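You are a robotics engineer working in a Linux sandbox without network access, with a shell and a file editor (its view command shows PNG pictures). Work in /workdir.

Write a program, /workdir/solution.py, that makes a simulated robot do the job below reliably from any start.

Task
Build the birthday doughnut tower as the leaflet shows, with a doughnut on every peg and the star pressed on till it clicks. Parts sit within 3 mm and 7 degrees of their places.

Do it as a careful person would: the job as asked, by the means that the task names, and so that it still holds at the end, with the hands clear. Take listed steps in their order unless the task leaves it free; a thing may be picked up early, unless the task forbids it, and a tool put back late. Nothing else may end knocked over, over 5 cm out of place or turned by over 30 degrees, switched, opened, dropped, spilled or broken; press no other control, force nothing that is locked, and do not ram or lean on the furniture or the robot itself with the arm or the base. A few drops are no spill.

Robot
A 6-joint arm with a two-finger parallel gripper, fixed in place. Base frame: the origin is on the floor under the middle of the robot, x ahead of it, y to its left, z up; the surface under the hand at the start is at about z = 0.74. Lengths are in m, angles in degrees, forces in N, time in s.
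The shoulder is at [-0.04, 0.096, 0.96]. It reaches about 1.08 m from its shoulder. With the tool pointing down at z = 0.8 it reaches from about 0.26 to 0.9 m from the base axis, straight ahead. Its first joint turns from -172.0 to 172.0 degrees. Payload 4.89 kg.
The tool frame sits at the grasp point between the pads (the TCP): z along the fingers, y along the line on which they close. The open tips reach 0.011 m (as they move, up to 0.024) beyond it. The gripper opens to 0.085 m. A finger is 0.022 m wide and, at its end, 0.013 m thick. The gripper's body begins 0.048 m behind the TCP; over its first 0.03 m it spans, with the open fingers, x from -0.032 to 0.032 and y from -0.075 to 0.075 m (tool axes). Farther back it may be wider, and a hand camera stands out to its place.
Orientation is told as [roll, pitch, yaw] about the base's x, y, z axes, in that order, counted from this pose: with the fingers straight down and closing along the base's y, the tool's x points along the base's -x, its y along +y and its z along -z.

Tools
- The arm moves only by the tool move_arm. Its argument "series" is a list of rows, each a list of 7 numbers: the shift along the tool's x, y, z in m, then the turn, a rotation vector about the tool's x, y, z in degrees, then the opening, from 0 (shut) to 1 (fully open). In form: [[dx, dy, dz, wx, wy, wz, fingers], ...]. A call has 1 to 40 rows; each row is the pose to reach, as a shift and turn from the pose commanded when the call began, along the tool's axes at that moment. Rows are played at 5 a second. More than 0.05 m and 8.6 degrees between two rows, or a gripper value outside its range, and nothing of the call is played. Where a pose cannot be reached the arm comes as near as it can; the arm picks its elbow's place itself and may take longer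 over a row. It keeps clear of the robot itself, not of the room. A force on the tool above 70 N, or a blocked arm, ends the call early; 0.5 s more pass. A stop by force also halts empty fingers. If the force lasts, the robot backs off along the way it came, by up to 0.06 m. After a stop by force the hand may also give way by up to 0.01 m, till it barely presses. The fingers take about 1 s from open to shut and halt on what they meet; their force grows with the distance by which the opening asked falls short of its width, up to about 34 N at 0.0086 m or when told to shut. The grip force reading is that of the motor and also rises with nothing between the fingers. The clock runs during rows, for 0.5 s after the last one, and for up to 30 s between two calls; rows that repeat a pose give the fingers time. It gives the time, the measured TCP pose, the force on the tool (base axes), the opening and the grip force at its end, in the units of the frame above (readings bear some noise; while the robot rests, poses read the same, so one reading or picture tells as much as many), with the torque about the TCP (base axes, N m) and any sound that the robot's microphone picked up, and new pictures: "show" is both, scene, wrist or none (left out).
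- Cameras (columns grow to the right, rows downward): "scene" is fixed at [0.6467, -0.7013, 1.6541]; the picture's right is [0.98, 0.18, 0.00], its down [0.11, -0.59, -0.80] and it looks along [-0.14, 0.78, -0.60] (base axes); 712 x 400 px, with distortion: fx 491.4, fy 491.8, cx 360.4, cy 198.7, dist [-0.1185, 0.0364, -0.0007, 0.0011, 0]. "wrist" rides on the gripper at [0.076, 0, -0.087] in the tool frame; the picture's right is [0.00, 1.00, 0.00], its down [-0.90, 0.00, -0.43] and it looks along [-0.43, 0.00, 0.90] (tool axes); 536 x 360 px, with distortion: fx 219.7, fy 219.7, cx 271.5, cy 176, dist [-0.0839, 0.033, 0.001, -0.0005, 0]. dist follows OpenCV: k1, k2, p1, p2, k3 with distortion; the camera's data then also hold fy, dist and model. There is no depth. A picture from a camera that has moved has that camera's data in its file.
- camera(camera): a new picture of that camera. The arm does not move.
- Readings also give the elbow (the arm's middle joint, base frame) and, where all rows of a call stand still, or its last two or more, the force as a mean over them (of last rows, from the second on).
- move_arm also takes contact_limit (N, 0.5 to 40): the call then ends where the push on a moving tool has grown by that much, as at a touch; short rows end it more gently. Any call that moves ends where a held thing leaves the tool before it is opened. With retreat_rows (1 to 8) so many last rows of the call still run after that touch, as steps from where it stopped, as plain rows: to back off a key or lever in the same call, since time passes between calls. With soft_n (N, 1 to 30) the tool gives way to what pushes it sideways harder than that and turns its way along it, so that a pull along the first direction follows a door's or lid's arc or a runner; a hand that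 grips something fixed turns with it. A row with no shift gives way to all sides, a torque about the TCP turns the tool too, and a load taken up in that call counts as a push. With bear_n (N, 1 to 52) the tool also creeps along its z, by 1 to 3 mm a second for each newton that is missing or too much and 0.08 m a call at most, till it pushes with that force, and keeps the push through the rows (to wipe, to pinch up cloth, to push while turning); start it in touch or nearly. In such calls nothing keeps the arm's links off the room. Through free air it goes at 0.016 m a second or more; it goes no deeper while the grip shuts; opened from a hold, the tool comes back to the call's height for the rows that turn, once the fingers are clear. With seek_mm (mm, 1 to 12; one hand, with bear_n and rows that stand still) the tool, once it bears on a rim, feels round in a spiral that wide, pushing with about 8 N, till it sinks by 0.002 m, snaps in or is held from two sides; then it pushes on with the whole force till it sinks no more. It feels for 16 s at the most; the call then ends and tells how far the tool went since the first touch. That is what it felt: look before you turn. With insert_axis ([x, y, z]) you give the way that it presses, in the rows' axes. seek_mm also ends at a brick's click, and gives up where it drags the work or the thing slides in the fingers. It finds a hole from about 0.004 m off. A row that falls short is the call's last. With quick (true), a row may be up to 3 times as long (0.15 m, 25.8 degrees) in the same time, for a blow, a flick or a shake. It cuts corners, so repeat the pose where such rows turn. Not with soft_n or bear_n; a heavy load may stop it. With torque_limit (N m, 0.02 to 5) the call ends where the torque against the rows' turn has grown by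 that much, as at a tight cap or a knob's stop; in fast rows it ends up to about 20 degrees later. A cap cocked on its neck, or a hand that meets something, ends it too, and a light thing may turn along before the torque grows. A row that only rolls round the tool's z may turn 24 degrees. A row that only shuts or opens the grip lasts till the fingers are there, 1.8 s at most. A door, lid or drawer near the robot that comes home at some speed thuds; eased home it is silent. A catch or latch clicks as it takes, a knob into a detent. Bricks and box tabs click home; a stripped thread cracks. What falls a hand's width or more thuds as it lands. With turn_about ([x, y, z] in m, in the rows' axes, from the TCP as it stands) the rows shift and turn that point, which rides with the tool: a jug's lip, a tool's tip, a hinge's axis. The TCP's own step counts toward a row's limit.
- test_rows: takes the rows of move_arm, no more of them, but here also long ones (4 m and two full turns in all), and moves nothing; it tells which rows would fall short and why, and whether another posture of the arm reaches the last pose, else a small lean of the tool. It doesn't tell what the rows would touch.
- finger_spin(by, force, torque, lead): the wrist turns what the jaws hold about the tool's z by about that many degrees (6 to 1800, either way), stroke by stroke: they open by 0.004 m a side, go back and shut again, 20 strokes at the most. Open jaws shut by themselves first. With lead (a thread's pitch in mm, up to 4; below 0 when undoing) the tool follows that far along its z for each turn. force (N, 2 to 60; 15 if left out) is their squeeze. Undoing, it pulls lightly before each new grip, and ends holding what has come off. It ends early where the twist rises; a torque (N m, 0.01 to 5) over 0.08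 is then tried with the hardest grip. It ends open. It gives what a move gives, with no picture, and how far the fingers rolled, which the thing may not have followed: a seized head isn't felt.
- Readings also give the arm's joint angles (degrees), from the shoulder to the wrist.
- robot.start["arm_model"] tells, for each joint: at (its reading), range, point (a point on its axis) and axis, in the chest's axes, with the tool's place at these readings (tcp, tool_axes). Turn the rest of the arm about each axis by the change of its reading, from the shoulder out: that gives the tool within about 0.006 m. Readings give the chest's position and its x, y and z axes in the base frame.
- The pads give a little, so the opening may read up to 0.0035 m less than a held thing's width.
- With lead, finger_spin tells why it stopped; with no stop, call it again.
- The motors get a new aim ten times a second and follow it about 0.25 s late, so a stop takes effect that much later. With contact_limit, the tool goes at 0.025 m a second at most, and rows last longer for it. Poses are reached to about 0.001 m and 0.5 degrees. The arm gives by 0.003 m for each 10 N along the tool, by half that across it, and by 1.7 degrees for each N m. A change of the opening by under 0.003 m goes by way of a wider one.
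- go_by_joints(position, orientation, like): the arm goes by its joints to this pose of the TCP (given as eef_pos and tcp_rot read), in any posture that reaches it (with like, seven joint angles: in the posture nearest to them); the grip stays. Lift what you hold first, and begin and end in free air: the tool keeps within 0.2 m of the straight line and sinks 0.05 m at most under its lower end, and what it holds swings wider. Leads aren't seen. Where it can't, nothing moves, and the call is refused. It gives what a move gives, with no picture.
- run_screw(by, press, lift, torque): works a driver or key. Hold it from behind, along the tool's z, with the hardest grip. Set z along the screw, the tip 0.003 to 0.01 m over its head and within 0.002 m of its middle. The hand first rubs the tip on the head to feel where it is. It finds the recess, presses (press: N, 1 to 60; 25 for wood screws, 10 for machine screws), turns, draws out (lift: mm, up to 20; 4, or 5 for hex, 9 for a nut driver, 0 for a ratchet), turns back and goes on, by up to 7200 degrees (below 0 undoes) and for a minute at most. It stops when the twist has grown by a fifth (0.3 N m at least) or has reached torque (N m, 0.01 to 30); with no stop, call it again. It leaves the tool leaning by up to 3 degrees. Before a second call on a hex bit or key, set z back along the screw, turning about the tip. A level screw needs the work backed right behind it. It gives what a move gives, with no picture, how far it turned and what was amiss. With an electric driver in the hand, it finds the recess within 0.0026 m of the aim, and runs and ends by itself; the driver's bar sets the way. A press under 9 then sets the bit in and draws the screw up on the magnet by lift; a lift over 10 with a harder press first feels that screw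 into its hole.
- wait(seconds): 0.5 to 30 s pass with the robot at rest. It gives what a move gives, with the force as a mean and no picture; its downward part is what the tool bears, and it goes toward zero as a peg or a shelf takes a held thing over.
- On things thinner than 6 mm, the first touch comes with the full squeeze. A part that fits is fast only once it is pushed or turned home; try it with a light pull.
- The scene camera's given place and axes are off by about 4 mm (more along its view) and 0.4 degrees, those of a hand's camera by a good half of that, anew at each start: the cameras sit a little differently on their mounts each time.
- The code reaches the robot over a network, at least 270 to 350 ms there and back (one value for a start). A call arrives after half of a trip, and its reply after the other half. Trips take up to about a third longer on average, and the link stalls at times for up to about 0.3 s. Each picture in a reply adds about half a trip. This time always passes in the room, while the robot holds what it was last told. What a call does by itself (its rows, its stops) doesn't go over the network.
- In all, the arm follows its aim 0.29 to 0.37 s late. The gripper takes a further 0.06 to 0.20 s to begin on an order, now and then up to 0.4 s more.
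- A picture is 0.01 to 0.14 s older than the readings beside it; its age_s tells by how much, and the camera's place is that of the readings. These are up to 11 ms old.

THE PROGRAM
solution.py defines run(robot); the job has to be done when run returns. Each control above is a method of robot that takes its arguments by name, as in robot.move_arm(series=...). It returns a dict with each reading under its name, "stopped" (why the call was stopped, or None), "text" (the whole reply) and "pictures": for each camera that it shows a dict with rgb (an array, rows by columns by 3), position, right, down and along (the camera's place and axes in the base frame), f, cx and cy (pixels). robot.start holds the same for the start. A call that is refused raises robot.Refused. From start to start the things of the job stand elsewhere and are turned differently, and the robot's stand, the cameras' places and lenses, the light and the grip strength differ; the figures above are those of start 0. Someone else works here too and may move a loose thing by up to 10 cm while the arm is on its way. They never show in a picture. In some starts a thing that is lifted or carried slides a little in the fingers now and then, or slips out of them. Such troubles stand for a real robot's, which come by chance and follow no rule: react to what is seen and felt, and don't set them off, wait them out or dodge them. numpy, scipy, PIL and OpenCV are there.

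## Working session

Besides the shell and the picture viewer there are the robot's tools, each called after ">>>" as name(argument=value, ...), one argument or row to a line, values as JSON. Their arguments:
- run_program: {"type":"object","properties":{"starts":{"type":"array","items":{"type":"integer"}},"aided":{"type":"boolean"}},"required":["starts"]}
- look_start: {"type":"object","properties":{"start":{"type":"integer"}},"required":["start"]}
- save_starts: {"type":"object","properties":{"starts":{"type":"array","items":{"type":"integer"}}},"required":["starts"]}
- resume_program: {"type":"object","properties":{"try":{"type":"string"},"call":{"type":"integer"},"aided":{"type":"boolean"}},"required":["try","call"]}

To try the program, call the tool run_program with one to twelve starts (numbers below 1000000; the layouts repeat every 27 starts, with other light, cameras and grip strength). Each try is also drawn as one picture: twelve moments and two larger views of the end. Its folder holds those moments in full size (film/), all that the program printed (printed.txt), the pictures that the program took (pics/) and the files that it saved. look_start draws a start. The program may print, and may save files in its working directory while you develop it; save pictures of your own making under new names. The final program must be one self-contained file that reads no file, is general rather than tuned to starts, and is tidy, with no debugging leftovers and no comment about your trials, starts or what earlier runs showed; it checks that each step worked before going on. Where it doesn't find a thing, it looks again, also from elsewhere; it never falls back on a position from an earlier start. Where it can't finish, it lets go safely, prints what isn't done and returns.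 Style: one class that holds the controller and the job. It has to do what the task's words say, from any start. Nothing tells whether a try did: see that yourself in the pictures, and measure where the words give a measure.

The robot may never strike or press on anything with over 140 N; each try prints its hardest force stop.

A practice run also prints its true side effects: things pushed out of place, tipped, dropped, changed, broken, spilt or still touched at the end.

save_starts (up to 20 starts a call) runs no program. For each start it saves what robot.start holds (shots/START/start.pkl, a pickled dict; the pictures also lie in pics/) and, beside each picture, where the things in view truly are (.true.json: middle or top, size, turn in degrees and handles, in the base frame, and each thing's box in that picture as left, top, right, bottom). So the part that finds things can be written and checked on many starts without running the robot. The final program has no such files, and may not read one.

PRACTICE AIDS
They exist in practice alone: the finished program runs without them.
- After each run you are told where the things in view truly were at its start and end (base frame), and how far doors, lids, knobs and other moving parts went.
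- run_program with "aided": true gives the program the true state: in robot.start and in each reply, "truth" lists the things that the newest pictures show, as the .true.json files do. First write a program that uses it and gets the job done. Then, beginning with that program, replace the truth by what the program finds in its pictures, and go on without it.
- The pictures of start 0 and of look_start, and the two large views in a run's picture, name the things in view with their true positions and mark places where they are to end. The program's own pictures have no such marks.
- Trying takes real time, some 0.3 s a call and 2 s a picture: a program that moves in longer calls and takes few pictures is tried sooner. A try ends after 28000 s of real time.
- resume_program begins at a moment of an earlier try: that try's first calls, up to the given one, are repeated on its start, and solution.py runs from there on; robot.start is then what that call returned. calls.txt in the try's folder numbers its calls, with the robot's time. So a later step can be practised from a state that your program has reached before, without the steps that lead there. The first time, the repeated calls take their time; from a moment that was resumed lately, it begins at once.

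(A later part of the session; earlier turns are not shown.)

```bash
cd /workdir && cat src/a_geometry.py src/b_hand.py
```

```text
"""Builds the birthday doughnut tower with one arm and the camera on its wrist.

Things are unions of convex solids. Their poses come from fitting the solids' outlines to the
pictures, and the same solids serve to plan grasps and paths. Poses are 4 x 4 matrices in the
base frame; a part's own frame has its origin under its foot and its z up along its axis.
"""
from contextlib import suppress
from functools import lru_cache
from itertools import chain, combinations, groupby, product, repeat
from types import SimpleNamespace as Record

import cv2
import numpy as np
from scipy import ndimage
from scipy.spatial import ConvexHull
from scipy.spatial.transform import Rotation

MM = 0.001
TABLE_Z = 0.74
FULL_OPENING = 0.085
UP = np.array([0.0, 0.0, 1.0])
FINGERS_DOWN = np.diag([-1.0, 1.0, -1.0, 1.0])


# ---------------------------------------------------------------- geometry

def wrap(angle, period=360.0):
    return (angle + period / 2) % period - period / 2


def shift(*offset):
    pose = np.eye(4)
    pose[:3, 3] = np.ravel(offset)
    return pose


def turn(*rotvec):
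    """The pose of a rotation vector in degrees."""
    pose = np.eye(4)
    pose[:3, :3] = cv2.Rodrigues(np.radians(np.ravel(rotvec).astype(float)))[0]
    return pose


def rotvec_of(pose):
    return Rotation.from_matrix(pose[:3, :3]).as_rotvec(degrees=True)


def apply(pose, points):
    """Moves points (n, 3) by one pose, or by each of a stack of poses."""
    return points @ np.swapaxes(pose[..., :3, :3], -1, -2) + pose[..., None, :3, 3]


def distance_between(pose, other):
    return np.linalg.norm((pose - other)[:3, 3])


def heading(angle):
    return np.array([np.cos(np.radians(angle)), np.sin(np.radians(angle)), 0.0])


def swing_and_twist(pose):
    """Splits a rotation into a turn about z (twist) and then a lean of z (swing, a rotation vector)."""
    axis = np.cross(UP, pose[:3, 2])
    swing = axis / max(np.linalg.norm(axis), 1e-12) * tilt_of(pose)
    flat = turn(-swing) @ pose
    return swing, np.degrees(np.arctan2(flat[1, 0], flat[0, 0]))


def tilt_of(pose):
    return np.degrees(np.arccos(np.clip(pose[2, 2], -1, 1)))


def yaw_of(pose):
    return swing_and_twist(pose)[1]


def upright(pose):
    return shift(pose[:3, 3]) @ turn(0, 0, yaw_of(pose))


def aim(yaw, tilt=0.0):
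    """A tool that points down, its tips swung by tilt towards yaw; the camera rides behind."""
    return turn(0, 0, yaw) @ turn(0, -tilt, 0) @ FINGERS_DOWN


def ramp(value, low, high):
    return np.clip((value - low) / (high - low), 0, 1)


# ---------------------------------------------------------------- solids and parts

def posed(piece, pose):
    points, normals = apply(pose, piece.points), piece.planes[:, :3] @ pose[:3, :3].T
    return Record(points=points, paint=piece.paint, low=points.min(0), high=points.max(0),
                  planes=np.column_stack([normals, piece.planes[:, 3] - normals @ pose[:3, 3]]))


def solid(points, paint=None, hull=None):
    """A convex solid: its corners for drawing, and the planes of a plain hull for distances."""
    points = np.asarray(points, float)
    planes = ConvexHull(points if hull is None else hull).equations
    return posed(Record(points=points, paint=paint, planes=np.unique(planes.round(6), axis=0)), np.eye(4))


def lathe(paint, sides, profile, at=(0, 0, 0)):
    """A round or square solid from (radius or half width, height) pairs in mm."""
    def rings(count, pairs):
        scale = 2 ** 0.5 if count == 4 else 1
        return np.array([heading(45 + 360 * k / count) * radius * scale + UP * z + at
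                         for radius, z in pairs for k in range(count)]) * MM

    widest = max(radius for radius, _ in profile)
    hull = rings(min(sides, 24), [(widest, profile[0][1]), (widest, profile[-1][1])])
    return solid(rings(sides, profile), paint, hull)


def block(xs, ys, zs):
    return np.array(list(product(xs, ys, zs)), float)


def pillar(body, spigot):
    return [lathe('gold', 4, [(11.4, 0), (11.4, body)]),
            lathe('gold', 4, [(5.8, body), (5.8, spigot - 4), (3.4, spigot)])]


def pegs(places, deck):
    return [lathe('gold', 12, [(4, deck), (4, deck + 15.5), (2, deck + 20)], at) for at in places]


def star_ray(angle):
    corners = [heading(90 + angle + side) * radius for side, radius in ((0, 25.5), (-36, 10.7), (36, 10.7), (0, 0))]
    return solid([[x * MM, y * MM, (46 + z) * MM] for x, z, _ in corners for y in (-2.8, 2.8)], 'red')


BASE_PEGS = [90 * heading(22.5 + 45 * k) for k in range(8)]
MIDDLE_PEGS = [53 * heading(45 + 90 * k) for k in range(4)]
DOUGHNUTS = ('chocolate', 'pink', 'white')
DOUGH = lathe('dough', 36, [(17.5, 0), (24.3, 2.5), (27.3, 7), (27.5, 12), (27.2, 15)])
SOLIDS = {
    'base': [lathe('plate', 96, [(123.2, 0), (123.2, 16)]), lathe('gold', 4, [(5.8, 16), (5.8, 26), (3.2, 30)]),
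             *pegs(BASE_PEGS, 16)],
    'long pillar': pillar(52, 87),
    'middle plate': [lathe('plate', 64, [(82.6, 0), (82.6, 6)]), lathe('plate', 24, [(15, 6), (15, 22)]),
                     *pegs(MIDDLE_PEGS, 6)],
    'short pillar': pillar(30, 43),
    'top plate': [lathe('plate', 24, [(15, 0), (15, 14)]), lathe('plate', 48, [(33.7, 14), (33.7, 18)]),
                  lathe('gold', 16, [(5, 18), (5, 68)]), lathe('gold', 12, [(3, 68), (3, 77), (2.2, 79)])],
    'star': [lathe('red', 20, [(8.8, 0), (8.8, 18), (2.8, 23)]), lathe('red', 12, [(2.8, 23), (2.8, 40)]),
             *[star_ray(72 * k) for k in range(5)]],
    **{kind: [DOUGH, lathe(kind, 36, [(27.2, 15), (26.9, 17), (25, 20), (18.8, 22.3)])] for kind in DOUGHNUTS},
}
# The height (mm) of each part's middle, as its colour shows it.
MIDDLE = {'base': 16, 'long pillar': 33, 'middle plate': 6, 'short pillar': 17, 'top plate': 44, 'star': 36,
          **dict.fromkeys(DOUGHNUTS, 11.5)}
# The turn about its axis (degrees) after which a part fits the same way again; round parts have small steps.
SYMMETRY = {'base': 90, 'long pillar': 90, 'middle plate': 90, 'short pillar': 90, 'top plate': 15, 'star': 180,
            **dict.fromkeys(DOUGHNUTS, 10)}


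def make_thing(kind, pose):
    return Record(kind=kind, pose=pose, solids=SOLIDS[kind], score=0.0, sure=False, place=None)


def moved(thing, pose):
    return Record(**{**vars(thing), 'pose': pose})


def middle_of(thing):
    return thing.pose[:3, 3] + thing.pose[:3, 2] * MIDDLE[thing.kind] * MM


def corners_of(thing):
    return apply(thing.pose, np.vstack([piece.points for piece in thing.solids]))


def solids_of(things):
    return [posed(piece, thing.pose) for thing in things for piece in thing.solids]


def gaps(balls, solids, within=0.05):
    """The least gap between each set of balls (sets, n, 4) and each solid, as (sets, solids); at most within."""
    least, flat = np.full((len(balls), len(solids) + 1), within), balls.reshape(-1, 4)
    low, high = (np.ascontiguousarray(flat[:, :3].T + side * (flat[:, 3] + within)) for side in (-1, 1))
    lowest, highest = low.min(1), high.max(1)
    for column, piece in enumerate(solids):
        if (lowest < piece.high).all() and (piece.low < highest).all():
            near = np.flatnonzero(low[2] < piece.high[2])
            for axis in range(3):
                near = near[(low[axis, near] < piece.high[axis]) & (piece.low[axis] < high[axis, near])]
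            depth = (piece.planes[:, :3] @ flat[near, :3].T + piece.planes[:, 3:]).max(0)
            np.minimum.at(least[:, column], near // balls.shape[1], depth - flat[near, 3])
    return least


def gap_at(point, solids):
    return gaps(np.r_[point, 0][None, None], solids).min()


# ---------------------------------------------------------------- the hand (tool frame)

CAMERA_AT = np.array([76, 0, -87]) * MM
CAMERA_LEAN = 25.5
STAND_OFF = 0.085


def tip_depth(opening):
    """How far the finger tips reach beyond the TCP; the fingers swing on 57.5 mm links."""
    return -0.033 + np.sqrt(0.0575 ** 2 - (opening / 2 - 0.0057) ** 2)


@lru_cache(maxsize=None)
def finger_corners(opening_mm):
    """The corners of both fingers, their links and the palm, as convex solids."""
    half, tip = opening_mm / 2, tip_depth(opening_mm * MM) / MM
    finger = np.vstack([block((-11, 11), (half, half + 13), (tip,)), block((-11, 11), (half, half + 18), (tip - 40,))])
    links = np.vstack([block((-14, 14), (half - 1, half + 34), (tip - 39,)), block((-20, 20), (7, 75), (-85,)),
                       block((-20, 20), (half - 1, half + 34), (tip - 56,))])
    palm = block((-32, 32), (0, 40), (-61, -85))
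    return [corners * [MM, side * MM, MM] for corners in (finger, links, palm) for side in (-1, 1)]


@lru_cache(maxsize=None)
def hand_balls(opening_mm):
    """Balls (x, y, z, radius) that cover the hand, its camera and the last joint."""
    half, tip = opening_mm / 2, tip_depth(opening_mm * MM) / MM
    balls = [(x, side * (half + y), tip - z, 0) for side in (-1, 1) for z in (0, 6, 12, 20, 28, 36)
             for x in (-11, -5.5, 0, 5.5, 11) for y in (0, 6.5, 13 + z / 8) if z == 0 or abs(x) == 11 or y > 10]
    for side, share in product((-1, 1), (0, 0.33, 0.67, 1)):
        z = (tip - 48) * (1 - share) - 88 * share
        inner, outer = (half + 7) * (1 - share) + 14 * share, (half + 24) * (1 - share) + 62 * share
        balls += [(x, side * y, z, 10) for x in (-10, 0, 10) for y in (inner, (inner + outer) / 2, outer)]
    balls += [(x, y, -73, 12) for x in (-20, 0, 20) for y in (-24, -8, 8, 24)]
    balls += [(0, 0, z, 43) for z in range(-108, -290, -30)]
    balls += [(76, -12, -89, 27), (76, 12, -89, 27), (55, 0, -115, 27), (-42, 0, -120, 22)]
    return np.array(balls) * MM


def part_balls(thing):
    """Points that cover a carried part, in its own frame."""
    points = np.vstack([piece.points * [share, share, 1] for piece in thing.solids for share in (1, 0.7, 0.35)])
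    points = points[np.unique(np.rint(points / 0.012), axis=0, return_index=True)[1]]
    return np.c_[points, np.full(len(points), 2 * MM)]


def carried(poses, balls):
    return np.concatenate([apply(poses, balls[:, :3]), np.broadcast_to(balls[:, 3:], (len(poses), len(balls), 1))], -1)


def gap_between(thing, solids):
    return gaps(carried(thing.pose[None], part_balls(thing)), solids).min()


def glide(start, end, step=0.015, angle=5.0, rough_twist=0.0, bulge=np.zeros(3), straighten=0.0):
    """Tool poses from start (left out) to end. The way may bulge, and the tool may stand straighter halfway.

    Of the two ways round, the tool turns the one nearer to rough_twist.
    """
    (swing0, twist0), (swing1, twist1) = (swing_and_twist(pose @ FINGERS_DOWN) for pose in (start, end))
    lean0, lean1 = turn(0, 0, -twist0)[:3, :3] @ swing0, turn(0, 0, -twist1)[:3, :3] @ swing1
    twist, way = rough_twist + wrap(twist1 - twist0 - rough_twist), end[:3, 3] - start[:3, 3]
    turning = abs(twist) + np.linalg.norm(lean1 - lean0) + np.pi * straighten * max(map(np.linalg.norm, (lean0, lean1)))
    count = int(max((np.linalg.norm(way) + np.pi * np.linalg.norm(bulge)) / step, turning / angle)) + 1
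    poses = []
    for share in np.arange(1, count + 1) / count:
        hump = np.sin(np.pi * share)
        poses.append(shift(start[:3, 3] + way * share + bulge * hump) @ turn(0, 0, twist0 + twist * share)
                     @ turn((lean0 + (lean1 - lean0) * share) * (1 - straighten * hump)) @ FINGERS_DOWN)
    return np.array(poses)


# ---------------------------------------------------------------- grasps
# Where the pads may hold each part: (width, height on its axis, turn of the jaws about it, bite of the tips, cost).

HOLDS = {
    'long pillar': [(24, 38, 0, 14, 0), (24, 38, 0, 7, 0.4), (24, 38, 0, 1, 0.9), (12, 70, 0, 12, 0.6),
                    (24, 18, 0, 7, 0.8)],
    'short pillar': [(24, 19, 0, 10, 0), (24, 20, 0, 6, 0.4), (24, 18, 0, 1, 0.9), (12, 37, 0, 5, 1.2)],
    'middle plate': [(30, 15.5, spin, bite, cost) for spin in (0, 30, 60) for bite, cost in ((6, 0), (4, 0.6))],
    'top plate': [(10, 48, 0, 14, 0), (10, 40, 0, 7, 0.5), (10, 56, 0, 7, 0.7)],
    'star': [(6, 46, 0, 12, 0), (6, 46, 0, 6, 0.5),
             *[(17.6, height, spin, bite, cost) for spin in (90, 75, 105)
               for height, bite, cost in ((11, 4.5, 1), (10, 2.5, 1.3), (8, 0.5, 1.7))]],
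    **dict.fromkeys(DOUGHNUTS, [(55, 11.5, 0, 7, 0), (55, 11.5, 0, 4.5, 0.5)]),
}
# Parts that can slide a long way (mm) between the pads and still be held.
LONG_SLIDE = {'top plate': 33, 'star': 27}


@lru_cache(maxsize=None)
def grasps(kind):
    """The tool's poses in the part's frame, cheapest first. The tool leans about the line on which the jaws close."""
    found, corners = [], np.vstack([piece.points for piece in SOLIDS[kind]])
    for width, height, spin, bite, cost in HOLDS[kind]:
        fingers = [solid(points) for points in finger_corners(round(width + 3))]
        for lean, aside in product(np.arange(-180, 180, 7.5), (0, -5, 5)):
            pose = shift(0, 0, height * MM) @ aim(spin, lean) @ shift(aside * MM, 0, bite * MM - tip_depth(width * MM))
            free = gaps(carried(np.linalg.inv(pose)[None], np.pad(corners, ((0, 0), (0, 1)))), fingers).min() > 1 * MM
            if free and abs(lean) <= (180 if kind in DOUGHNUTS else 90) and (lean or not aside):
                found.append(Record(pose=pose, width=width * MM, cost=cost + abs(lean) / 30 + abs(aside) / 12))
    return sorted(found, key=lambda grasp: grasp.cost)


@lru_cache(maxsize=None)
def spins(kind):
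    return np.array([turn(0, 0, angle) for angle in range(0, 360, SYMMETRY[kind])])
```

```bash
cd /workdir && cat src/f_job.py
```

```text
# ---------------------------------------------------------------- the job

# The leaflet's steps in their order: the part that gives the frame, and the places in that frame (mm).
STEPS = {
    'long pillar': ('base', [UP * 16]),
    'chocolate': ('base', [peg + UP * 16 for peg in BASE_PEGS]),
    'middle plate': ('base', [UP * 68]),
    'pink': ('middle plate', [peg + UP * 6 for peg in MIDDLE_PEGS]),
    'short pillar': ('base', [UP * 90]),
    'top plate': ('base', [UP * 120]),
    'white': ('top plate', [UP * 18, UP * 41]),
    'star': ('top plate', [UP * 68]),
}
# How far (mm) each part goes down over its peg.
ENTRY = {'long pillar': 14, 'chocolate': 20, 'middle plate': 35, 'pink': 20, 'short pillar': 13, 'top plate': 13,
         'white': 61, 'star': 11}
# The tilt at which a part lies on the table, or from which a doughnut topples onto its underside.
LYING = {'long pillar': 90, 'short pillar': 90, 'top plate': 116, 'star': 96, **dict.fromkeys(DOUGHNUTS, 72)}
# Where fits of two parts cover the same pixels, the larger part is the likelier one.
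HEAD_START = {'middle plate': 0.3, 'top plate': 0.2, 'long pillar': 0.15}
# How far the tool may have to turn a part over its place to find the fit.
SWEEP = {'top plate': 105}
# Manners of coming to a part and of leaving it: (opening beyond its width, slant of the way, cost).
PICKING = ((16 * MM, 0, 0), (11 * MM, 0, 0.3), (7 * MM, 0, 0.9), (11 * MM, 0.8, 1.2), (7 * MM, 0.8, 1.8))
RELEASING = ((9 * MM, 0, 0), (6 * MM, 0, 0.4), (42 * MM, 0, 1.5))
# Rounds of stations over the table: (radius, bearings, tilt).
SURVEYS = ([(0.52, (5, 30, 55, 80), 0), (0.58, (80, 55, 30, 5), 22)],
           [(0.42, (-15, 17, 42, 67, 95), -8), (0.62, (70, 45, 18, -10), 10)])
# The least share of a thing's outline that the pictures must bear out.
PASS_SCORE = 0.4
# How far from its place a part may be measured and pass.
FIT = 2.6 * MM
# Points on the tool by which two of its poses are told apart.
TELLTALES = np.array([[0, 0, 0], [0.06, 0, 0], [0, 0, -0.1]])


class TowerBuilder:
    """Finds the parts and builds the tower step by step.

    A step that goes wrong raises RuntimeError; the builder then looks again and makes a new plan.
    """

    def __init__(self, robot):
        self.robot = robot
        self.held, self.clicked = None, False
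        self.read(robot.start)
        self.command, self.opening = self.tool, FULL_OPENING
        self.gain, self.mount = np.ones(3, np.float32), np.eye(4)
        self.things, self.room, self.tried, self.tier = [], [], [], []
        self.table = self.chart = self.relief = self.trouble_at = None
        self.surveys = 0

    # ------------------------------------------------------------ moving

    def read(self, reply):
        attitude = Rotation.from_euler('xyz', reply['tcp_rot'], degrees=True).as_rotvec(degrees=True)
        self.tool, self.width = shift(reply['eef_pos']) @ turn(attitude) @ FINGERS_DOWN, reply['width']
        sounds = str(reply.get('heard'))
        if 'snap' in sounds or 'pop' in sounds:
            self.clicked = sounds.rfind('snap') > sounds.rfind('pop')

    def play(self, poses, opening=None, **options):
        """Runs the tool through the poses, and gives the last reply. Only a touch that was asked for may end it."""
        self.opening = self.opening if opening is None else opening
        while True:
            steps = np.linalg.inv(self.command) @ np.array(poses[:40])
            turns = Rotation.from_matrix(steps[:, :3, :3]).as_rotvec(degrees=True)
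            count = max(np.cumprod(np.linalg.norm(turns, axis=1) < 150).sum(), 1)
            rows = np.c_[steps[:, :3, 3], turns, np.full(len(steps), self.opening / FULL_OPENING)][:count]
            reply = self.robot.move_arm(series=rows.tolist(), **options)
            self.read(reply)
            stopped = reply['stopped'] or next((key for key in reply if 'out of reach' in key), '')
            self.command, poses = self.tool if stopped else poses[count - 1], poses[count:]
            if self.held and ('left the tool' in stopped or self.width < self.held.width - 3.5 * MM):
                kind, self.held, self.trouble_at = self.held.kind, None, self.tool[:3, 3]
                raise RuntimeError(f'the {kind} slipped out of the fingers')
            if stopped and 'as was asked' not in stopped:
                raise RuntimeError(f'the arm was stopped: {stopped}')
            if stopped or not len(poses):
                return reply

    def slide(self, goal, step=0.01, touch=None):
        """Goes straight to the goal. With a touch (N) it stops there, and tells whether it did."""
        start, options = self.command, {'contact_limit': touch} if touch else {}
        if not self.play([*glide(start, goal, step, 4), goal], **options)['stopped']:
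            return False
        way = goal[:3, 3] - start[:3, 3]
        self.command = shift(way * ((self.tool - goal)[:3, 3] @ way) / max(way @ way, 1e-9)) @ goal
        return True

    def rise(self, height, step=0.015):
        self.slide(shift(0, 0, height) @ self.command, step)

    def balls(self, opening=None):
        """Balls that cover the hand and what it holds, in the tool's frame."""
        if self.held:
            load = carried(self.held.pose[None], part_balls(self.held))[0]
            return np.vstack([hand_balls(round(self.width / MM)), load])
        return hand_balls(round((opening or self.opening) / MM))

    def obstacles(self, but=None):
        return self.room + solids_of(self.others(but))

    def reach(self, goal, opening=None):
        """Goes to the goal if a path is free, and tells whether it did.

        A held part may slide or fall, so it gets more room, and the way down with it ends at a touch.
        """
        for margin in (0.03, 0.016, 0.007) if self.held else (0.016, 0.007):
            route = find_route(self.command, goal, self.balls(opening), self.obstacles(), margin,
                               self.table if self.held else None)
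            if route is None:
                continue
            if self.held:
                self.play(route[0])
                if self.slide(goal, 0.015, touch=8):
                    raise RuntimeError(f'the {self.held.kind} met something on the way down')
            else:
                self.play(np.concatenate(route), opening)
            return True
        return False

    def travel(self, goal, opening=None):
        if not self.reach(goal, opening):
            raise RuntimeError('no free path was found')

    # ------------------------------------------------------------ seeing

    def look(self):
        """Comes to rest and gives a view from the wrist."""
        shot = self.play([self.command] * 2, show='wrist')['pictures']['wrist']
        drift = np.linalg.inv(self.command) @ self.tool
        self.command = self.command @ shift(0.2 * drift[:3, 3]) @ turn(0.2 * rotvec_of(drift))
        return make_view(shot, self.gain, self.mount, self.tool, self.width)

    def look_at(self, point, count=3, distance=0.2):
        opening = None if self.held else FULL_OPENING
        vantages = find_vantages(point, distance, count, self.balls(opening), self.obstacles())
        rolls = posture(np.array([self.command, *vantages])).roll
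        if len(vantages) and abs(rolls[-1] - rolls[0]) < abs(rolls[1] - rolls[0]):
            vantages = vantages[::-1]
        views = [self.look() for vantage in vantages if self.reach(vantage, opening)]
        if len(views) < 2:
            raise RuntimeError('no place to look from was found')
        return views

    def survey(self):
        """Views of the whole table; each survey uses other stations than the last."""
        views, self.surveys = [], self.surveys + 1
        for radius, bearings, tilt in SURVEYS[(self.surveys - 1) % len(SURVEYS)]:
            for bearing in bearings:
                station = shift(SHOULDER + radius * heading(bearing) + 0.12 * UP) @ aim(bearing, tilt)
                station = raised(station, 0)
                free = clearance(station[None], self.balls(), self.obstacles())[0] > 0.02
                if free and self.reach(station, FULL_OPENING):
                    views.append(self.look())
        return views

    def learn_room(self):
        """Surveys the table, calibrates the camera on the base, and finds the parts and what must be kept clear of."""
        self.slide(raised(self.command, 1.08 - self.command[2, 3]), 0.02)
        self.things, views = [], self.survey()
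        gain = white_balance(views)
        self.gain = self.gain * gain
        for view in views:
            view.rgb *= gain
        self.chart = make_chart(SHOULDER + 0.55 * heading(50), 0.72, 2 * MM)
        self.room = find_leaflet(views)
        base = find_base(views, self.chart)
        if base is None:
            views += self.survey()
            base = find_base(views, self.chart)
        if base is None:
            raise RuntimeError('the base was not found')
        self.things = [base]
        close = self.look_at(middle_of(base), 4, 0.25)
        for _ in range(2):
            base, self.mount = calibrate(best_turn(base, close), close + best_views(views, middle_of(base)))
        if fit(base, close, np.zeros(6)).score < 0.65:
            raise RuntimeError('the base and its pegs were not made out')
        views += close
        for view in views:
            view.pose = view.given @ self.mount
        picture = blend(self.chart, TABLE_Z + 6 * MM, views, lambda view: view.rgb, 8)
        edges = straight_edges(self.chart, picture.mean(2))
        self.table, self.relief = find_table(edges, SHOULDER), find_relief(self.chart, picture, edges)
        self.things = [square_up(base, self.table)]
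        self.room = find_leaflet(views) + find_clutter(self.chart, picture)
        self.take_stock(views, self.chart.centre, self.chart.reach)
        leftmost = max(apply(np.linalg.inv(self.table), corners_of(thing))[:, 1].max() for thing in self.things)
        self.room += walls(self.table, find_wall(self.chart, picture.mean(2), self.table, leftmost))
        return True

    def ground(self, points):
        return TABLE_Z + read_chart(self.chart, self.relief, points)

    def others(self, but=None):
        return [thing for thing in self.things if thing is not but]

    def loose(self, kind=None):
        return [thing for thing in self.things[1:] if thing.place is None and kind in (None, thing.kind)]

    def lacking(self, kind):
        return len(STEPS[kind][1]) - sum(thing.kind == kind for thing in self.things)

    def take_stock(self, views, centre, reach, highest=0.012):
        """Checks the loose parts within reach of the centre, and searches there for those that are lacking."""
        candidates, checked = [], set()
        for thing in self.loose():
            near = best_views(views, middle_of(thing))
            if near and np.linalg.norm((middle_of(thing) - centre)[:2]) < reach:
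                checked.add(id(thing))
                candidates.append(settle(thing, near, self.others(thing)))
                if thing.kind not in DOUGHNUTS or candidates[-1].score < 0.6:
                    candidates.append(search(thing.kind, middle_of(thing), near, self.others(thing)))
        self.things = [thing for thing in self.things if id(thing) not in checked]
        self.accept([candidate for candidate in candidates if candidate.score > 0.6], views)
        chart = make_chart(centre, reach, 3 * MM)
        marked = lru_cache(maxsize=None)(lambda mark: seeds(mark, views, chart, highest))
        for kinds, tumbled, least in ((('middle plate', *DOUGHNUTS), False, 0.55), (STEPS, True, PASS_SCORE)):
            for kind in filter(self.lacking, kinds):
                for mark in MARKS[kind][:None if tumbled else 1]:
                    free = [seed for seed in marked(mark) if self.is_vacant(kind, seed) and best_views(views, seed)]
                    candidates += [search(kind, seed, best_views(views, seed), self.things, tumbled)
                                   for seed in free[:self.lacking(kind) + 3]]
            self.accept([one for one in candidates if one.kind in kinds and one.score > least], views)

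    def is_vacant(self, kind, point):
        """Whether the point is on the table and not taken by anything that could be mistaken for such a part."""
        solids = [piece for piece in self.obstacles() if piece.paint in (None, *LOOKALIKES[kind])]
        return gap_at(point, solids) > 3 * MM and apply(np.linalg.inv(self.table), point[None])[0, 0] > -0.01

    def accept(self, candidates, views):
        """Takes on the best of the candidates that rest on something and don't overlap, as far as they are lacking."""
        for thing in sorted(candidates, key=lambda one: -one.score - HEAD_START.get(one.kind, 0)):
            middle = middle_of(thing)
            rests = corners_of(thing)[:, 2].min() < TABLE_Z + 0.025 or gap_between(thing, solids_of(self.things)) < 0.01
            if rests and self.lacking(thing.kind) and self.is_vacant(thing.kind, middle):
                ranges = [np.linalg.norm(view.pose[:3, 3] - middle) for view in best_views(views, middle)]
                thing.sure = sum(far < 0.3 for far in ranges) >= 2 and len(views) < 6
                self.things.append(thing)

    def inspect(self, thing):
        point = self.trouble_at = middle_of(thing)
        self.take_stock(self.look_at(point), point, 0.13, max(corners_of(thing)[:, 2].min() - TABLE_Z, 0.012))

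    def hunt(self, kind):
        """Looks for a lacking part: first round where the trouble was, then over the whole table."""
        if self.trouble_at is not None:
            point, self.trouble_at = np.r_[self.trouble_at[:2], TABLE_Z + 0.02], None
            self.take_stock(self.look_at(point, 3, 0.27), point, 0.22, self.highest_rest(point, 0.22))
        if not self.loose(kind):
            views = self.survey()
            self.take_stock(views, self.chart.centre, self.chart.reach)
        if not self.loose(kind):
            point = middle_of(self.things[0])
            self.take_stock(self.look_at(point, 4, 0.27), point, 0.2, self.highest_rest(point, 0))

    def highest_rest(self, point, reach):
        """How high over the table a part near the point may have come to rest."""
        if np.linalg.norm((point - middle_of(self.things[0]))[:2]) > reach + 0.12:
            return 0.012
        return corners_of(self.tower())[:, 2].max() - TABLE_Z

    # ------------------------------------------------------------ the tower

    def built(self):
        return [self.things[0], *[thing for thing in self.things if thing.place is not None]]

    def tower(self):
        """The base with all that is built on it, as one thing."""
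        base = moved(self.things[0], self.things[0].pose)
        base.solids = [posed(piece, np.linalg.inv(base.pose)) for piece in solids_of(self.built())]
        return base

    def in_hand(self, view):
        return [moved(self.held, view.tool @ self.held.pose)] if self.held else []
< truncated lines 280-374 >
... break
        return best

    def resting_places(self, thing, tilt):
        """Poses on free, flat patches of the table; a tilted part points its top to one side of the robot."""
        size = np.linalg.norm(corners_of(thing) - middle_of(thing), axis=1).max()
        spots = apply(self.table, block(np.arange(0.05 + size, 0.45, 0.02), np.arange(-1, 1, 0.02), (0,)))
        patch = [heading(angle) * size * share for angle in range(0, 360, 20) for share in (0.3, 0.65, 1)]
        heights = self.ground(spots[:, None] + patch)
        space = gaps(np.c_[spots + 0.025 * UP, np.full(len(spots), size)][:, None], self.obstacles(but=thing)).min(1)
        cost = (np.linalg.norm(spots - middle_of(thing), axis=1) / 2 - 6 * space + 30 * np.ptp(heights, axis=1)
                + abs(np.linalg.norm((spots - SHOULDER)[:, :2], axis=1) - 0.6))
        cost[space < 0.012], poses = np.inf, []
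        while len(poses) < 6 and np.isfinite(cost.min()):
            spot, floor = spots[cost.argmin()], heights[cost.argmin()].max()
            cost[np.linalg.norm(spots - spot, axis=1) < 0.06] = np.inf
            for aside in (-90, 90) if thing.kind in DOUGHNUTS else (-35, 35):
                pose = (shift(spot) @ turn(0, 0, bearing_of(spot) - 90 + aside) @ turn(tilt, 0, 0)
                        @ shift(0, 0, -MIDDLE[thing.kind] * MM))
                poses.append(shift(0, 0, floor - corners_of(moved(thing, pose))[:, 2].min()) @ pose)
        return poses

    # ------------------------------------------------------------ handling

    def pick(self, thing, plan):
        """Takes the part, checking it just before and after."""
        tool, slant, grasp = plan.pick.tool, plan.pick.slant, plan.grasp
        self.tried.append(tool)
        self.travel(backed_off(tool, STAND_OFF, slant), plan.pick.opening)
        self.trouble_at, thing.sure = middle_of(thing), False
        seen = fit(thing, [self.look()], (4, 4, 1, 1, 1, 3), self.others(thing))
        offset = middle_of(seen) - middle_of(thing)
        if seen.score < PASS_SCORE or np.linalg.norm(offset) > 4 * MM:
            raise RuntimeError(f'the {thing.kind} is not where it was')
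        # One view is less exact than the three that the plan rests on, so only a clear shift is followed.
        tool = shift(offset * ramp(np.hypot(*offset[:2]), 1.2 * MM, 2 * MM) * ramp(seen.score, 0.65, 0.8)) @ tool
        self.slide(backed_off(tool, 0.06, slant))
        if (slant and self.slide(backed_off(tool, 0.01), 5 * MM, touch=4)) or self.slide(tool, 5 * MM, touch=4):
            if distance_between(self.tool, tool) > 3 * MM:
                self.slide(backed_off(tool, STAND_OFF, slant))
                raise RuntimeError(f'the fingers met something on the way to the {thing.kind}')
            self.rise(1.5 * MM)
        self.play([self.command], grasp.width - 6 * MM if thing.kind in DOUGHNUTS else 0)
        if not -3.5 * MM < self.width - grasp.width < 2.5 * MM:
            self.play([self.command], plan.pick.opening)
            self.slide(backed_off(tool, STAND_OFF, slant))
            raise RuntimeError(f'the fingers did not get the {thing.kind}')
        miss = (np.linalg.inv(self.tool) @ tool)[:3, 3] * [1, 0, 1]
        self.things, self.held = self.others(thing), moved(thing, shift(miss) @ np.linalg.inv(grasp.pose))
        self.held.width, self.held.solids = self.width, SOLIDS[thing.kind]
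        self.lift_clear(0.015 if slant else 0.025)
        if slant:
            self.slide(backed_off(tool, STAND_OFF, slant))
        self.check_grip(self.look())

    def lift_clear(self, height):
        """Lifts the held part by a height, and off its peg if it is on one."""
        on_peg = gap_between(moved(self.held, self.tool @ self.held.pose), solids_of([self.tower()])) < 0
        self.rise(height + on_peg * ENTRY[self.held.kind] * MM, 8 * MM)

    def check_grip(self, view):
        seen = find_in_hand(self.in_hand(view)[0], view)
        if seen.score > 0.3:
            self.held.pose = np.linalg.inv(view.tool) @ seen.pose

    def carry(self, goals, height, sweep=0):
        """Brings the held part over the best of the goals, and gives the way to put it there with a view from above."""
        for _ in range(4):
            before = self.held.pose
            put = self.best_hold(self.held, goals, Record(pose=np.linalg.inv(before), width=self.width),
                                 RELEASING, self.obstacles(), sweep=sweep)
            if put is None:
                break
            hover = shift(0, 0, height) @ put.tool
            if distance_between(hover, self.command) < 0.012 and np.linalg.norm(rotvec_of(hover.T @ self.command)) < 15:
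                self.slide(hover)
            else:
                self.travel(hover)
            put.view = self.look()
            self.check_grip(put.view)
            slip = np.linalg.inv(before) @ self.held.pose
            if np.linalg.norm(slip[:3, 3]) < 3 * MM and np.linalg.norm(rotvec_of(slip)) < 4:
                return put
        raise RuntimeError(f'the {self.held.kind} cannot be put down as it is held')

    def lower(self, goal, touch):
        """Lets the held part down at the goal till it touches, and tells how far above the goal it is."""
        self.slide(shift(0, 0, -4 * MM) @ goal @ np.linalg.inv(self.held.pose), 3 * MM, touch)
        return (self.tool @ self.held.pose - goal)[2, 3]

    def hold_over(self, goal, height):
        self.slide(shift(0, 0, height) @ goal @ np.linalg.inv(self.held.pose), 5 * MM)

    def let_go(self, opening, pose):
        """Opens, backs off, and gives the part's record."""
        thing, self.held = moved(self.held, pose), None
        self.things.append(thing)
        self.play([self.command], opening)
        self.slide(backed_off(self.command, 0.02), 7 * MM)
        self.slide(backed_off(self.command, STAND_OFF - 0.02), 0.02)
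        return thing

    def set_down(self, goals):
        """Puts the held part on the table."""
        put = self.carry(goals, 0.03)
        goal = goals[put.index] @ put.spin
        self.hold_over(goal, 0.015)
        self.lower(shift(0, 0, -8 * MM) @ goal, 3)
        self.let_go(put.opening, self.tool @ self.held.pose)

    def feel_for_square(self, goal):
        """Turns the top plate step by step till its hidden socket drops over the pillar.

        The socket's lead-in twists the pillar to the end of its play; a turn on and a little back centres both.
        """
        before = -np.inf
        for angle in range(0, SWEEP['top plate'], 5):
            height = self.lower(goal @ turn(0, 0, angle), 3)
            if height < before - 6 * MM:
                self.held.pose = np.linalg.inv(self.tool) @ shift(0, 0, -height) @ self.tool @ self.held.pose
                for more in (11, 6.5):
                    self.hold_over(goal @ turn(0, 0, angle + more), 2 * MM)
                return goal @ turn(0, 0, angle + 6.5)
            before = height
            for more in (0, 5):
                self.hold_over(goal @ turn(0, 0, angle + more), height + (ENTRY['top plate'] + 3) * MM)
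        return None

    def centre_on(self, goal):
        """Centres a doughnut that has touched down. The touch tells how far from the camera it really is."""
        held = self.tool @ self.held.pose
        sight = held[:3, 3] + UP * 0.015 - apply(self.tool, CAMERA_AT[None])[0]
        farther = sight / sight[2] * np.clip((goal - held)[2, 3], -2 * MM, 2 * MM)
        self.held.pose = np.linalg.inv(self.tool) @ shift(farther / 2) @ held
        for lift in (1.2 * MM, 0.3 * MM, 0.3 * MM):
            miss = (goal - self.tool @ self.held.pose)[:3, 3]
            if np.hypot(*miss[:2]) < 0.7 * MM:
                break
            self.slide(shift(*miss[:2], lift) @ self.command)

    def seat(self, goal):
        """Lets the held part down over its peg and presses it home; tells whether it got there."""
        kind = self.held.kind
        if kind == 'top plate':
            goal = self.feel_for_square(goal)
            if goal is None:
                return False
        self.clicked = False
        height = self.lower(goal, 3)
        if height > 4 * MM:
            height = self.lower(goal, 6)
        if kind in DOUGHNUTS:
            if height < 7 * MM:
                self.centre_on(goal)
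            return height < 7 * MM
        # A square joint may need a push at its lead-in; the star is pressed only once it is over its post.
        if height < (ENTRY[kind] + (-3 if kind == 'star' else 1)) * MM:
            height = self.lower(goal, 15)
            if kind == 'star' and not self.clicked:
                self.lower(shift(0, 0, -4 * MM) @ goal, 28)
        return self.clicked or height < 4 * MM

    def install(self):
        """Puts the held part in its place on the tower."""
        kind, failures = self.held.kind, 0
        for _ in range(5):
            goals, places = self.goals(kind)
            height = (ENTRY[kind] + LONG_SLIDE.get(kind, 0) + 10) * MM - (goals[0] - self.place_pose(kind, 0))[2, 3]
            put = self.carry(goals, height, SWEEP.get(kind, 0))
            if not self.check_tower(put.view):
                before = self.things[0].pose
                self.locate_tower()
                if self.things[0].pose is not before:
                    continue
                put = self.carry(goals, height, SWEEP.get(kind, 0))
            goal = goals[put.index] @ put.spin
            self.hold_over(goal, height - 5 * MM)
            if self.seat(goal):
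                thing = self.let_go(put.opening, goal)
                thing.place = places[put.index]
                if not self.confirm(thing, [self.look()], 4 * MM):
                    raise RuntimeError(f'the {kind} does not seem to sit in its place')
                return
            self.rise((goal - self.command @ self.held.pose)[2, 3] + height, 6 * MM)
            self.locate_tower()
            failures += 1
            if failures == 2:
                break
        raise RuntimeError(f'the {kind} would not go into its place')

    def shift_aside(self, things):
        """Moves one of the parts to a free patch, upright if that can be done; tells whether a way was found."""
        for upright_first, thing in product((True, False), things):
            if not thing.sure:
                self.inspect(thing)
                return True
            rests = self.resting_places(thing, 0 if upright_first else LYING.get(thing.kind, 0))
            plan = self.plan(thing, rests)
            if plan:
                self.pick(thing, plan)
                self.set_down(rests)
                return True
        return False

    def advance(self, kind):
        """Does the next thing that brings a part of this kind closer to its place."""
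        goals, places = self.goals(kind)
        room_needed = solids_of([make_thing(kind, goal) for goal in goals])
        in_the_way = [thing for thing in self.loose() if gap_between(thing, room_needed) < 3 * MM]
        if self.shift_aside([thing for thing in in_the_way if thing.kind != kind]):
            return
        loose = sorted([thing for thing in in_the_way if thing.kind == kind] or self.loose(kind),
                       key=lambda thing: np.linalg.norm(middle_of(thing) - SHOULDER))
        if not loose:
            return self.hunt(kind)
        for thing in loose:
            if not thing.sure:
                return self.inspect(thing)
            thing.place = next((place for place in places if self.sits_at(thing, place, 1.6 * MM)), None)
            if thing.place is not None:
                return
            plan = self.plan(thing, goals, SWEEP.get(kind, 0))
            if plan:
                self.pick(thing, plan)
                return self.install()
        neighbours = [thing for thing in self.loose()
                      if thing.kind != kind and gap_between(thing, solids_of(loose)) < 0.04]
        if not self.shift_aside(loose) and not self.shift_aside(neighbours):
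            for thing in loose:
                thing.sure = False
            raise RuntimeError(f'no way to grasp the {kind} was found')

    def free_hand(self):
        """Leaves the hand empty and clear of everything. A part that it holds is put on a free patch of the table."""
        if self.held:
            self.lift_clear(0.02)
            part = moved(self.held, self.tool @ self.held.pose)
            rests = self.resting_places(part, 0)
            for goals in (rests, self.resting_places(part, LYING.get(part.kind, 0))):
                if self.held:
                    with suppress(RuntimeError):
                        self.set_down(goals)
            if self.held:
                spot = rests[0][:3, 3]
                self.travel(shift(spot + 0.09 * UP) @ aim(bearing_of(spot)))
                self.slide(shift(spot) @ aim(bearing_of(spot)), 4 * MM, touch=3)
                self.let_go(self.width + 9 * MM, self.tool @ self.held.pose)
        elif clearance(self.command[None], self.balls(), self.obstacles())[0] < 0.01:
            self.slide(raised(self.command, 0.05), 0.015)

    def persist(self, action, tries, failure):
        """Repeats an action, through whatever setbacks, till it tells that it is done."""
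        setbacks = []
        for _ in range(tries):
            try:
                self.free_hand()
                if action():
                    return
            except (RuntimeError, self.robot.Refused) as setback:
                print(f'Setback: {setback}.')
                setbacks.append(str(setback))
                if setbacks.count(str(setback)) > 5:
                    break
        raise RuntimeError(failure)

    def build_tier(self, kind, places):
        """Fills places of one height. The first checks are stricter, to leave a margin where that can be had."""
        tolerances = chain((1.6 * MM, 1.8 * MM, 2 * MM), repeat(FIT))

        def work():
            if self.goals(kind)[0]:
                self.advance(kind)
                return False
            return self.check_tier(kind, next(tolerances))

        self.tier, self.tried = places, []
        self.persist(work, 4 * len(places) + 20, f'the step with the {kind} could not be finished')

    def build(self):
        undone = list(STEPS)
        try:
            self.persist(self.learn_room, 3, 'the parts could not be made out')
            for kind, (_, offsets) in STEPS.items():
                for _, places in groupby(range(len(offsets)), key=lambda place: offsets[place][2]):
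                    self.build_tier(kind, list(places))
                undone.remove(kind)
            print('The tower is built, and the star has clicked.')
        except (RuntimeError, self.robot.Refused) as setback:
            print(f'Stopped, as {setback}. Not done: {", ".join(undone)}.')
        with suppress(RuntimeError, self.robot.Refused):
            self.free_hand()
            self.slide(raised(self.command, 0.08), 0.02)


def run(robot):
    TowerBuilder(robot).build()
```

```bash
cd /workdir && sed -n 278,378p src/f_job.py
```

```text
    def in_hand(self, view):
        return [moved(self.held, view.tool @ self.held.pose)] if self.held else []

    def check_tower(self, view):
        """Whether the view shows the tower where it was."""
        tower = self.tower()
        seen = fit(tower, [view], (5, 5, 0, 0, 0, 2), self.loose() + self.in_hand(view))
        return seen.score > PASS_SCORE and distance_between(seen.pose, tower.pose) < 2 * MM

    def locate_tower(self, views=None):
        views, tower = views or self.look_at(middle_of(self.things[0]), 3, 0.27), self.tower()
        for view in views:
            mask_out(view, [piece.points for piece in solids_of(self.in_hand(view))])
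        seen = fit(tower, views, (5, 5, 0, 0, 0, 3), self.loose())
        if seen.score < 0.5:
            seen = max(seen, find_again(tower, views), key=lambda one: one.score)
        if seen.score < 0.35:
            raise RuntimeError('the tower was not found')
        change = seen.pose @ np.linalg.inv(tower.pose)
        if distance_between(seen.pose, tower.pose) > 1.2 * MM or abs(yaw_of(change)) > 0.8:
            for thing in self.built():
                thing.pose = change @ thing.pose

    def place_pose(self, kind, place):
        parent, places = STEPS[kind]
        return upright(next(thing for thing in self.things if thing.kind == parent).pose) @ shift(places[place] * MM)

    def goals(self, kind):
        """The poses that are still to be filled in the tier that is being built, and the numbers of their places."""
        places = sorted(set(self.tier) - {thing.place for thing in self.things if thing.kind == kind})
        return [self.place_pose(kind, place) for place in places], places

    def misfit(self, thing, place):
        """The part's offset from a place, its tilt, and its twist unless it is round."""
        error, symmetry = np.linalg.inv(self.place_pose(thing.kind, place)) @ thing.pose, SYMMETRY[thing.kind]
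        return error[:3, 3], tilt_of(error), wrap(yaw_of(error), symmetry) if symmetry >= 90 else 0

    def sits_at(self, thing, place, tolerance):
        """Whether the part is in a place. A tolerance under FIT is only asked of doughnuts, which can be centred."""
        offset, tilt, twist = self.misfit(thing, place)
        if thing.kind == 'star':
            # The click fixes it on its round post, and lifting it would take the top plate along.
            return self.clicked and np.linalg.norm(offset) < 6 * MM
        tolerance = tolerance if thing.kind in DOUGHNUTS else max(tolerance, FIT)
        return (np.hypot(*offset[:2]) < tolerance and abs(offset[2]) < tolerance + 1.5 * MM
                and tilt < 6 and abs(twist) < 5.5)

    def confirm(self, thing, views, tolerance):
        """Measures a placed part; if it doesn't sit in its place, it counts as loose again.

        A plate carries the places of later parts, so it keeps its twist and half of its offset as measured.
        """
        seen = settle(thing, views, self.others(thing), 3)
        if seen.score < PASS_SCORE or not self.sits_at(seen, thing.place, tolerance):
            thing.place, thing.sure = None, False
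        elif thing.kind.endswith('plate'):
            offset, _, twist = self.misfit(seen, thing.place)
            thing.pose = self.place_pose(thing.kind, thing.place) @ shift(*offset[:2] / 2, 0) @ turn(0, 0, twist)
        return thing.place is not None

    def check_tier(self, kind, tolerance):
        """Looks at a finished tier from three sides before the next one covers it."""
        tier = [thing for thing in self.things if thing.kind == kind and thing.place in self.tier]
        views = self.look_at(np.mean([middle_of(thing) for thing in tier], 0), 3, 0.24 if kind == 'chocolate' else 0.19)
        if not all(map(self.check_tower, views[:2])):
            self.locate_tower()
        return all([self.confirm(thing, best_views(views, middle_of(thing)), tolerance) for thing in tier])

    # ------------------------------------------------------------ planning

    def best_hold(self, thing, poses, grasp, manners, solids, limit=np.inf, sweep=0):
        """The best way to hold the part at one of the poses, or None. The tool may have to turn by sweep there."""
        best = None
        for index, pose in enumerate(poses):
            tools = pose @ spins(thing.kind) @ grasp.pose
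            costs, choices = rate_holds(tools, moved(thing, pose), grasp.width, manners, solids, self.ground, limit)
            costs = np.max([np.roll(costs, -k) for k in range(sweep // SYMMETRY[thing.kind] + 1)], 0)
            for tried in self.tried if manners is PICKING else ():
                apart = np.linalg.norm(apply(tools, TELLTALES) - apply(tried, TELLTALES), axis=2).max(1)
                costs += ramp(-apart, -0.05, 0)
            if costs.min() < limit:
                spin, limit = costs.argmin(), costs.min()
                extra, slant, _ = manners[choices[spin]]
                best = Record(cost=limit, tool=tools[spin], opening=grasp.width + extra, slant=slant, index=index,
                              spin=spins(thing.kind)[spin])
        return best

    def plan(self, thing, goals, sweep=0):
        """The best grasp that serves both to pick the part and to put it at one of the goals, or None."""
        best, limit, solids = None, np.inf, self.obstacles(but=thing)
        for grasp in grasps(thing.kind):
            pick = self.best_hold(thing, [thing.pose], grasp, PICKING, solids, limit - grasp.cost)
            put = pick and self.best_hold(thing, goals, grasp, RELEASING, solids, limit - grasp.cost - pick.cost, sweep)
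            if put:
                best, limit = Record(grasp=grasp, pick=pick, put=put), grasp.cost + pick.cost + put.cost - 0.05
            if grasp.cost > limit:
                break
        return best

    def resting_places(self, thing, tilt):
        """Poses on free, flat patches of the table; a tilted part points its top to one side of the robot."""
```

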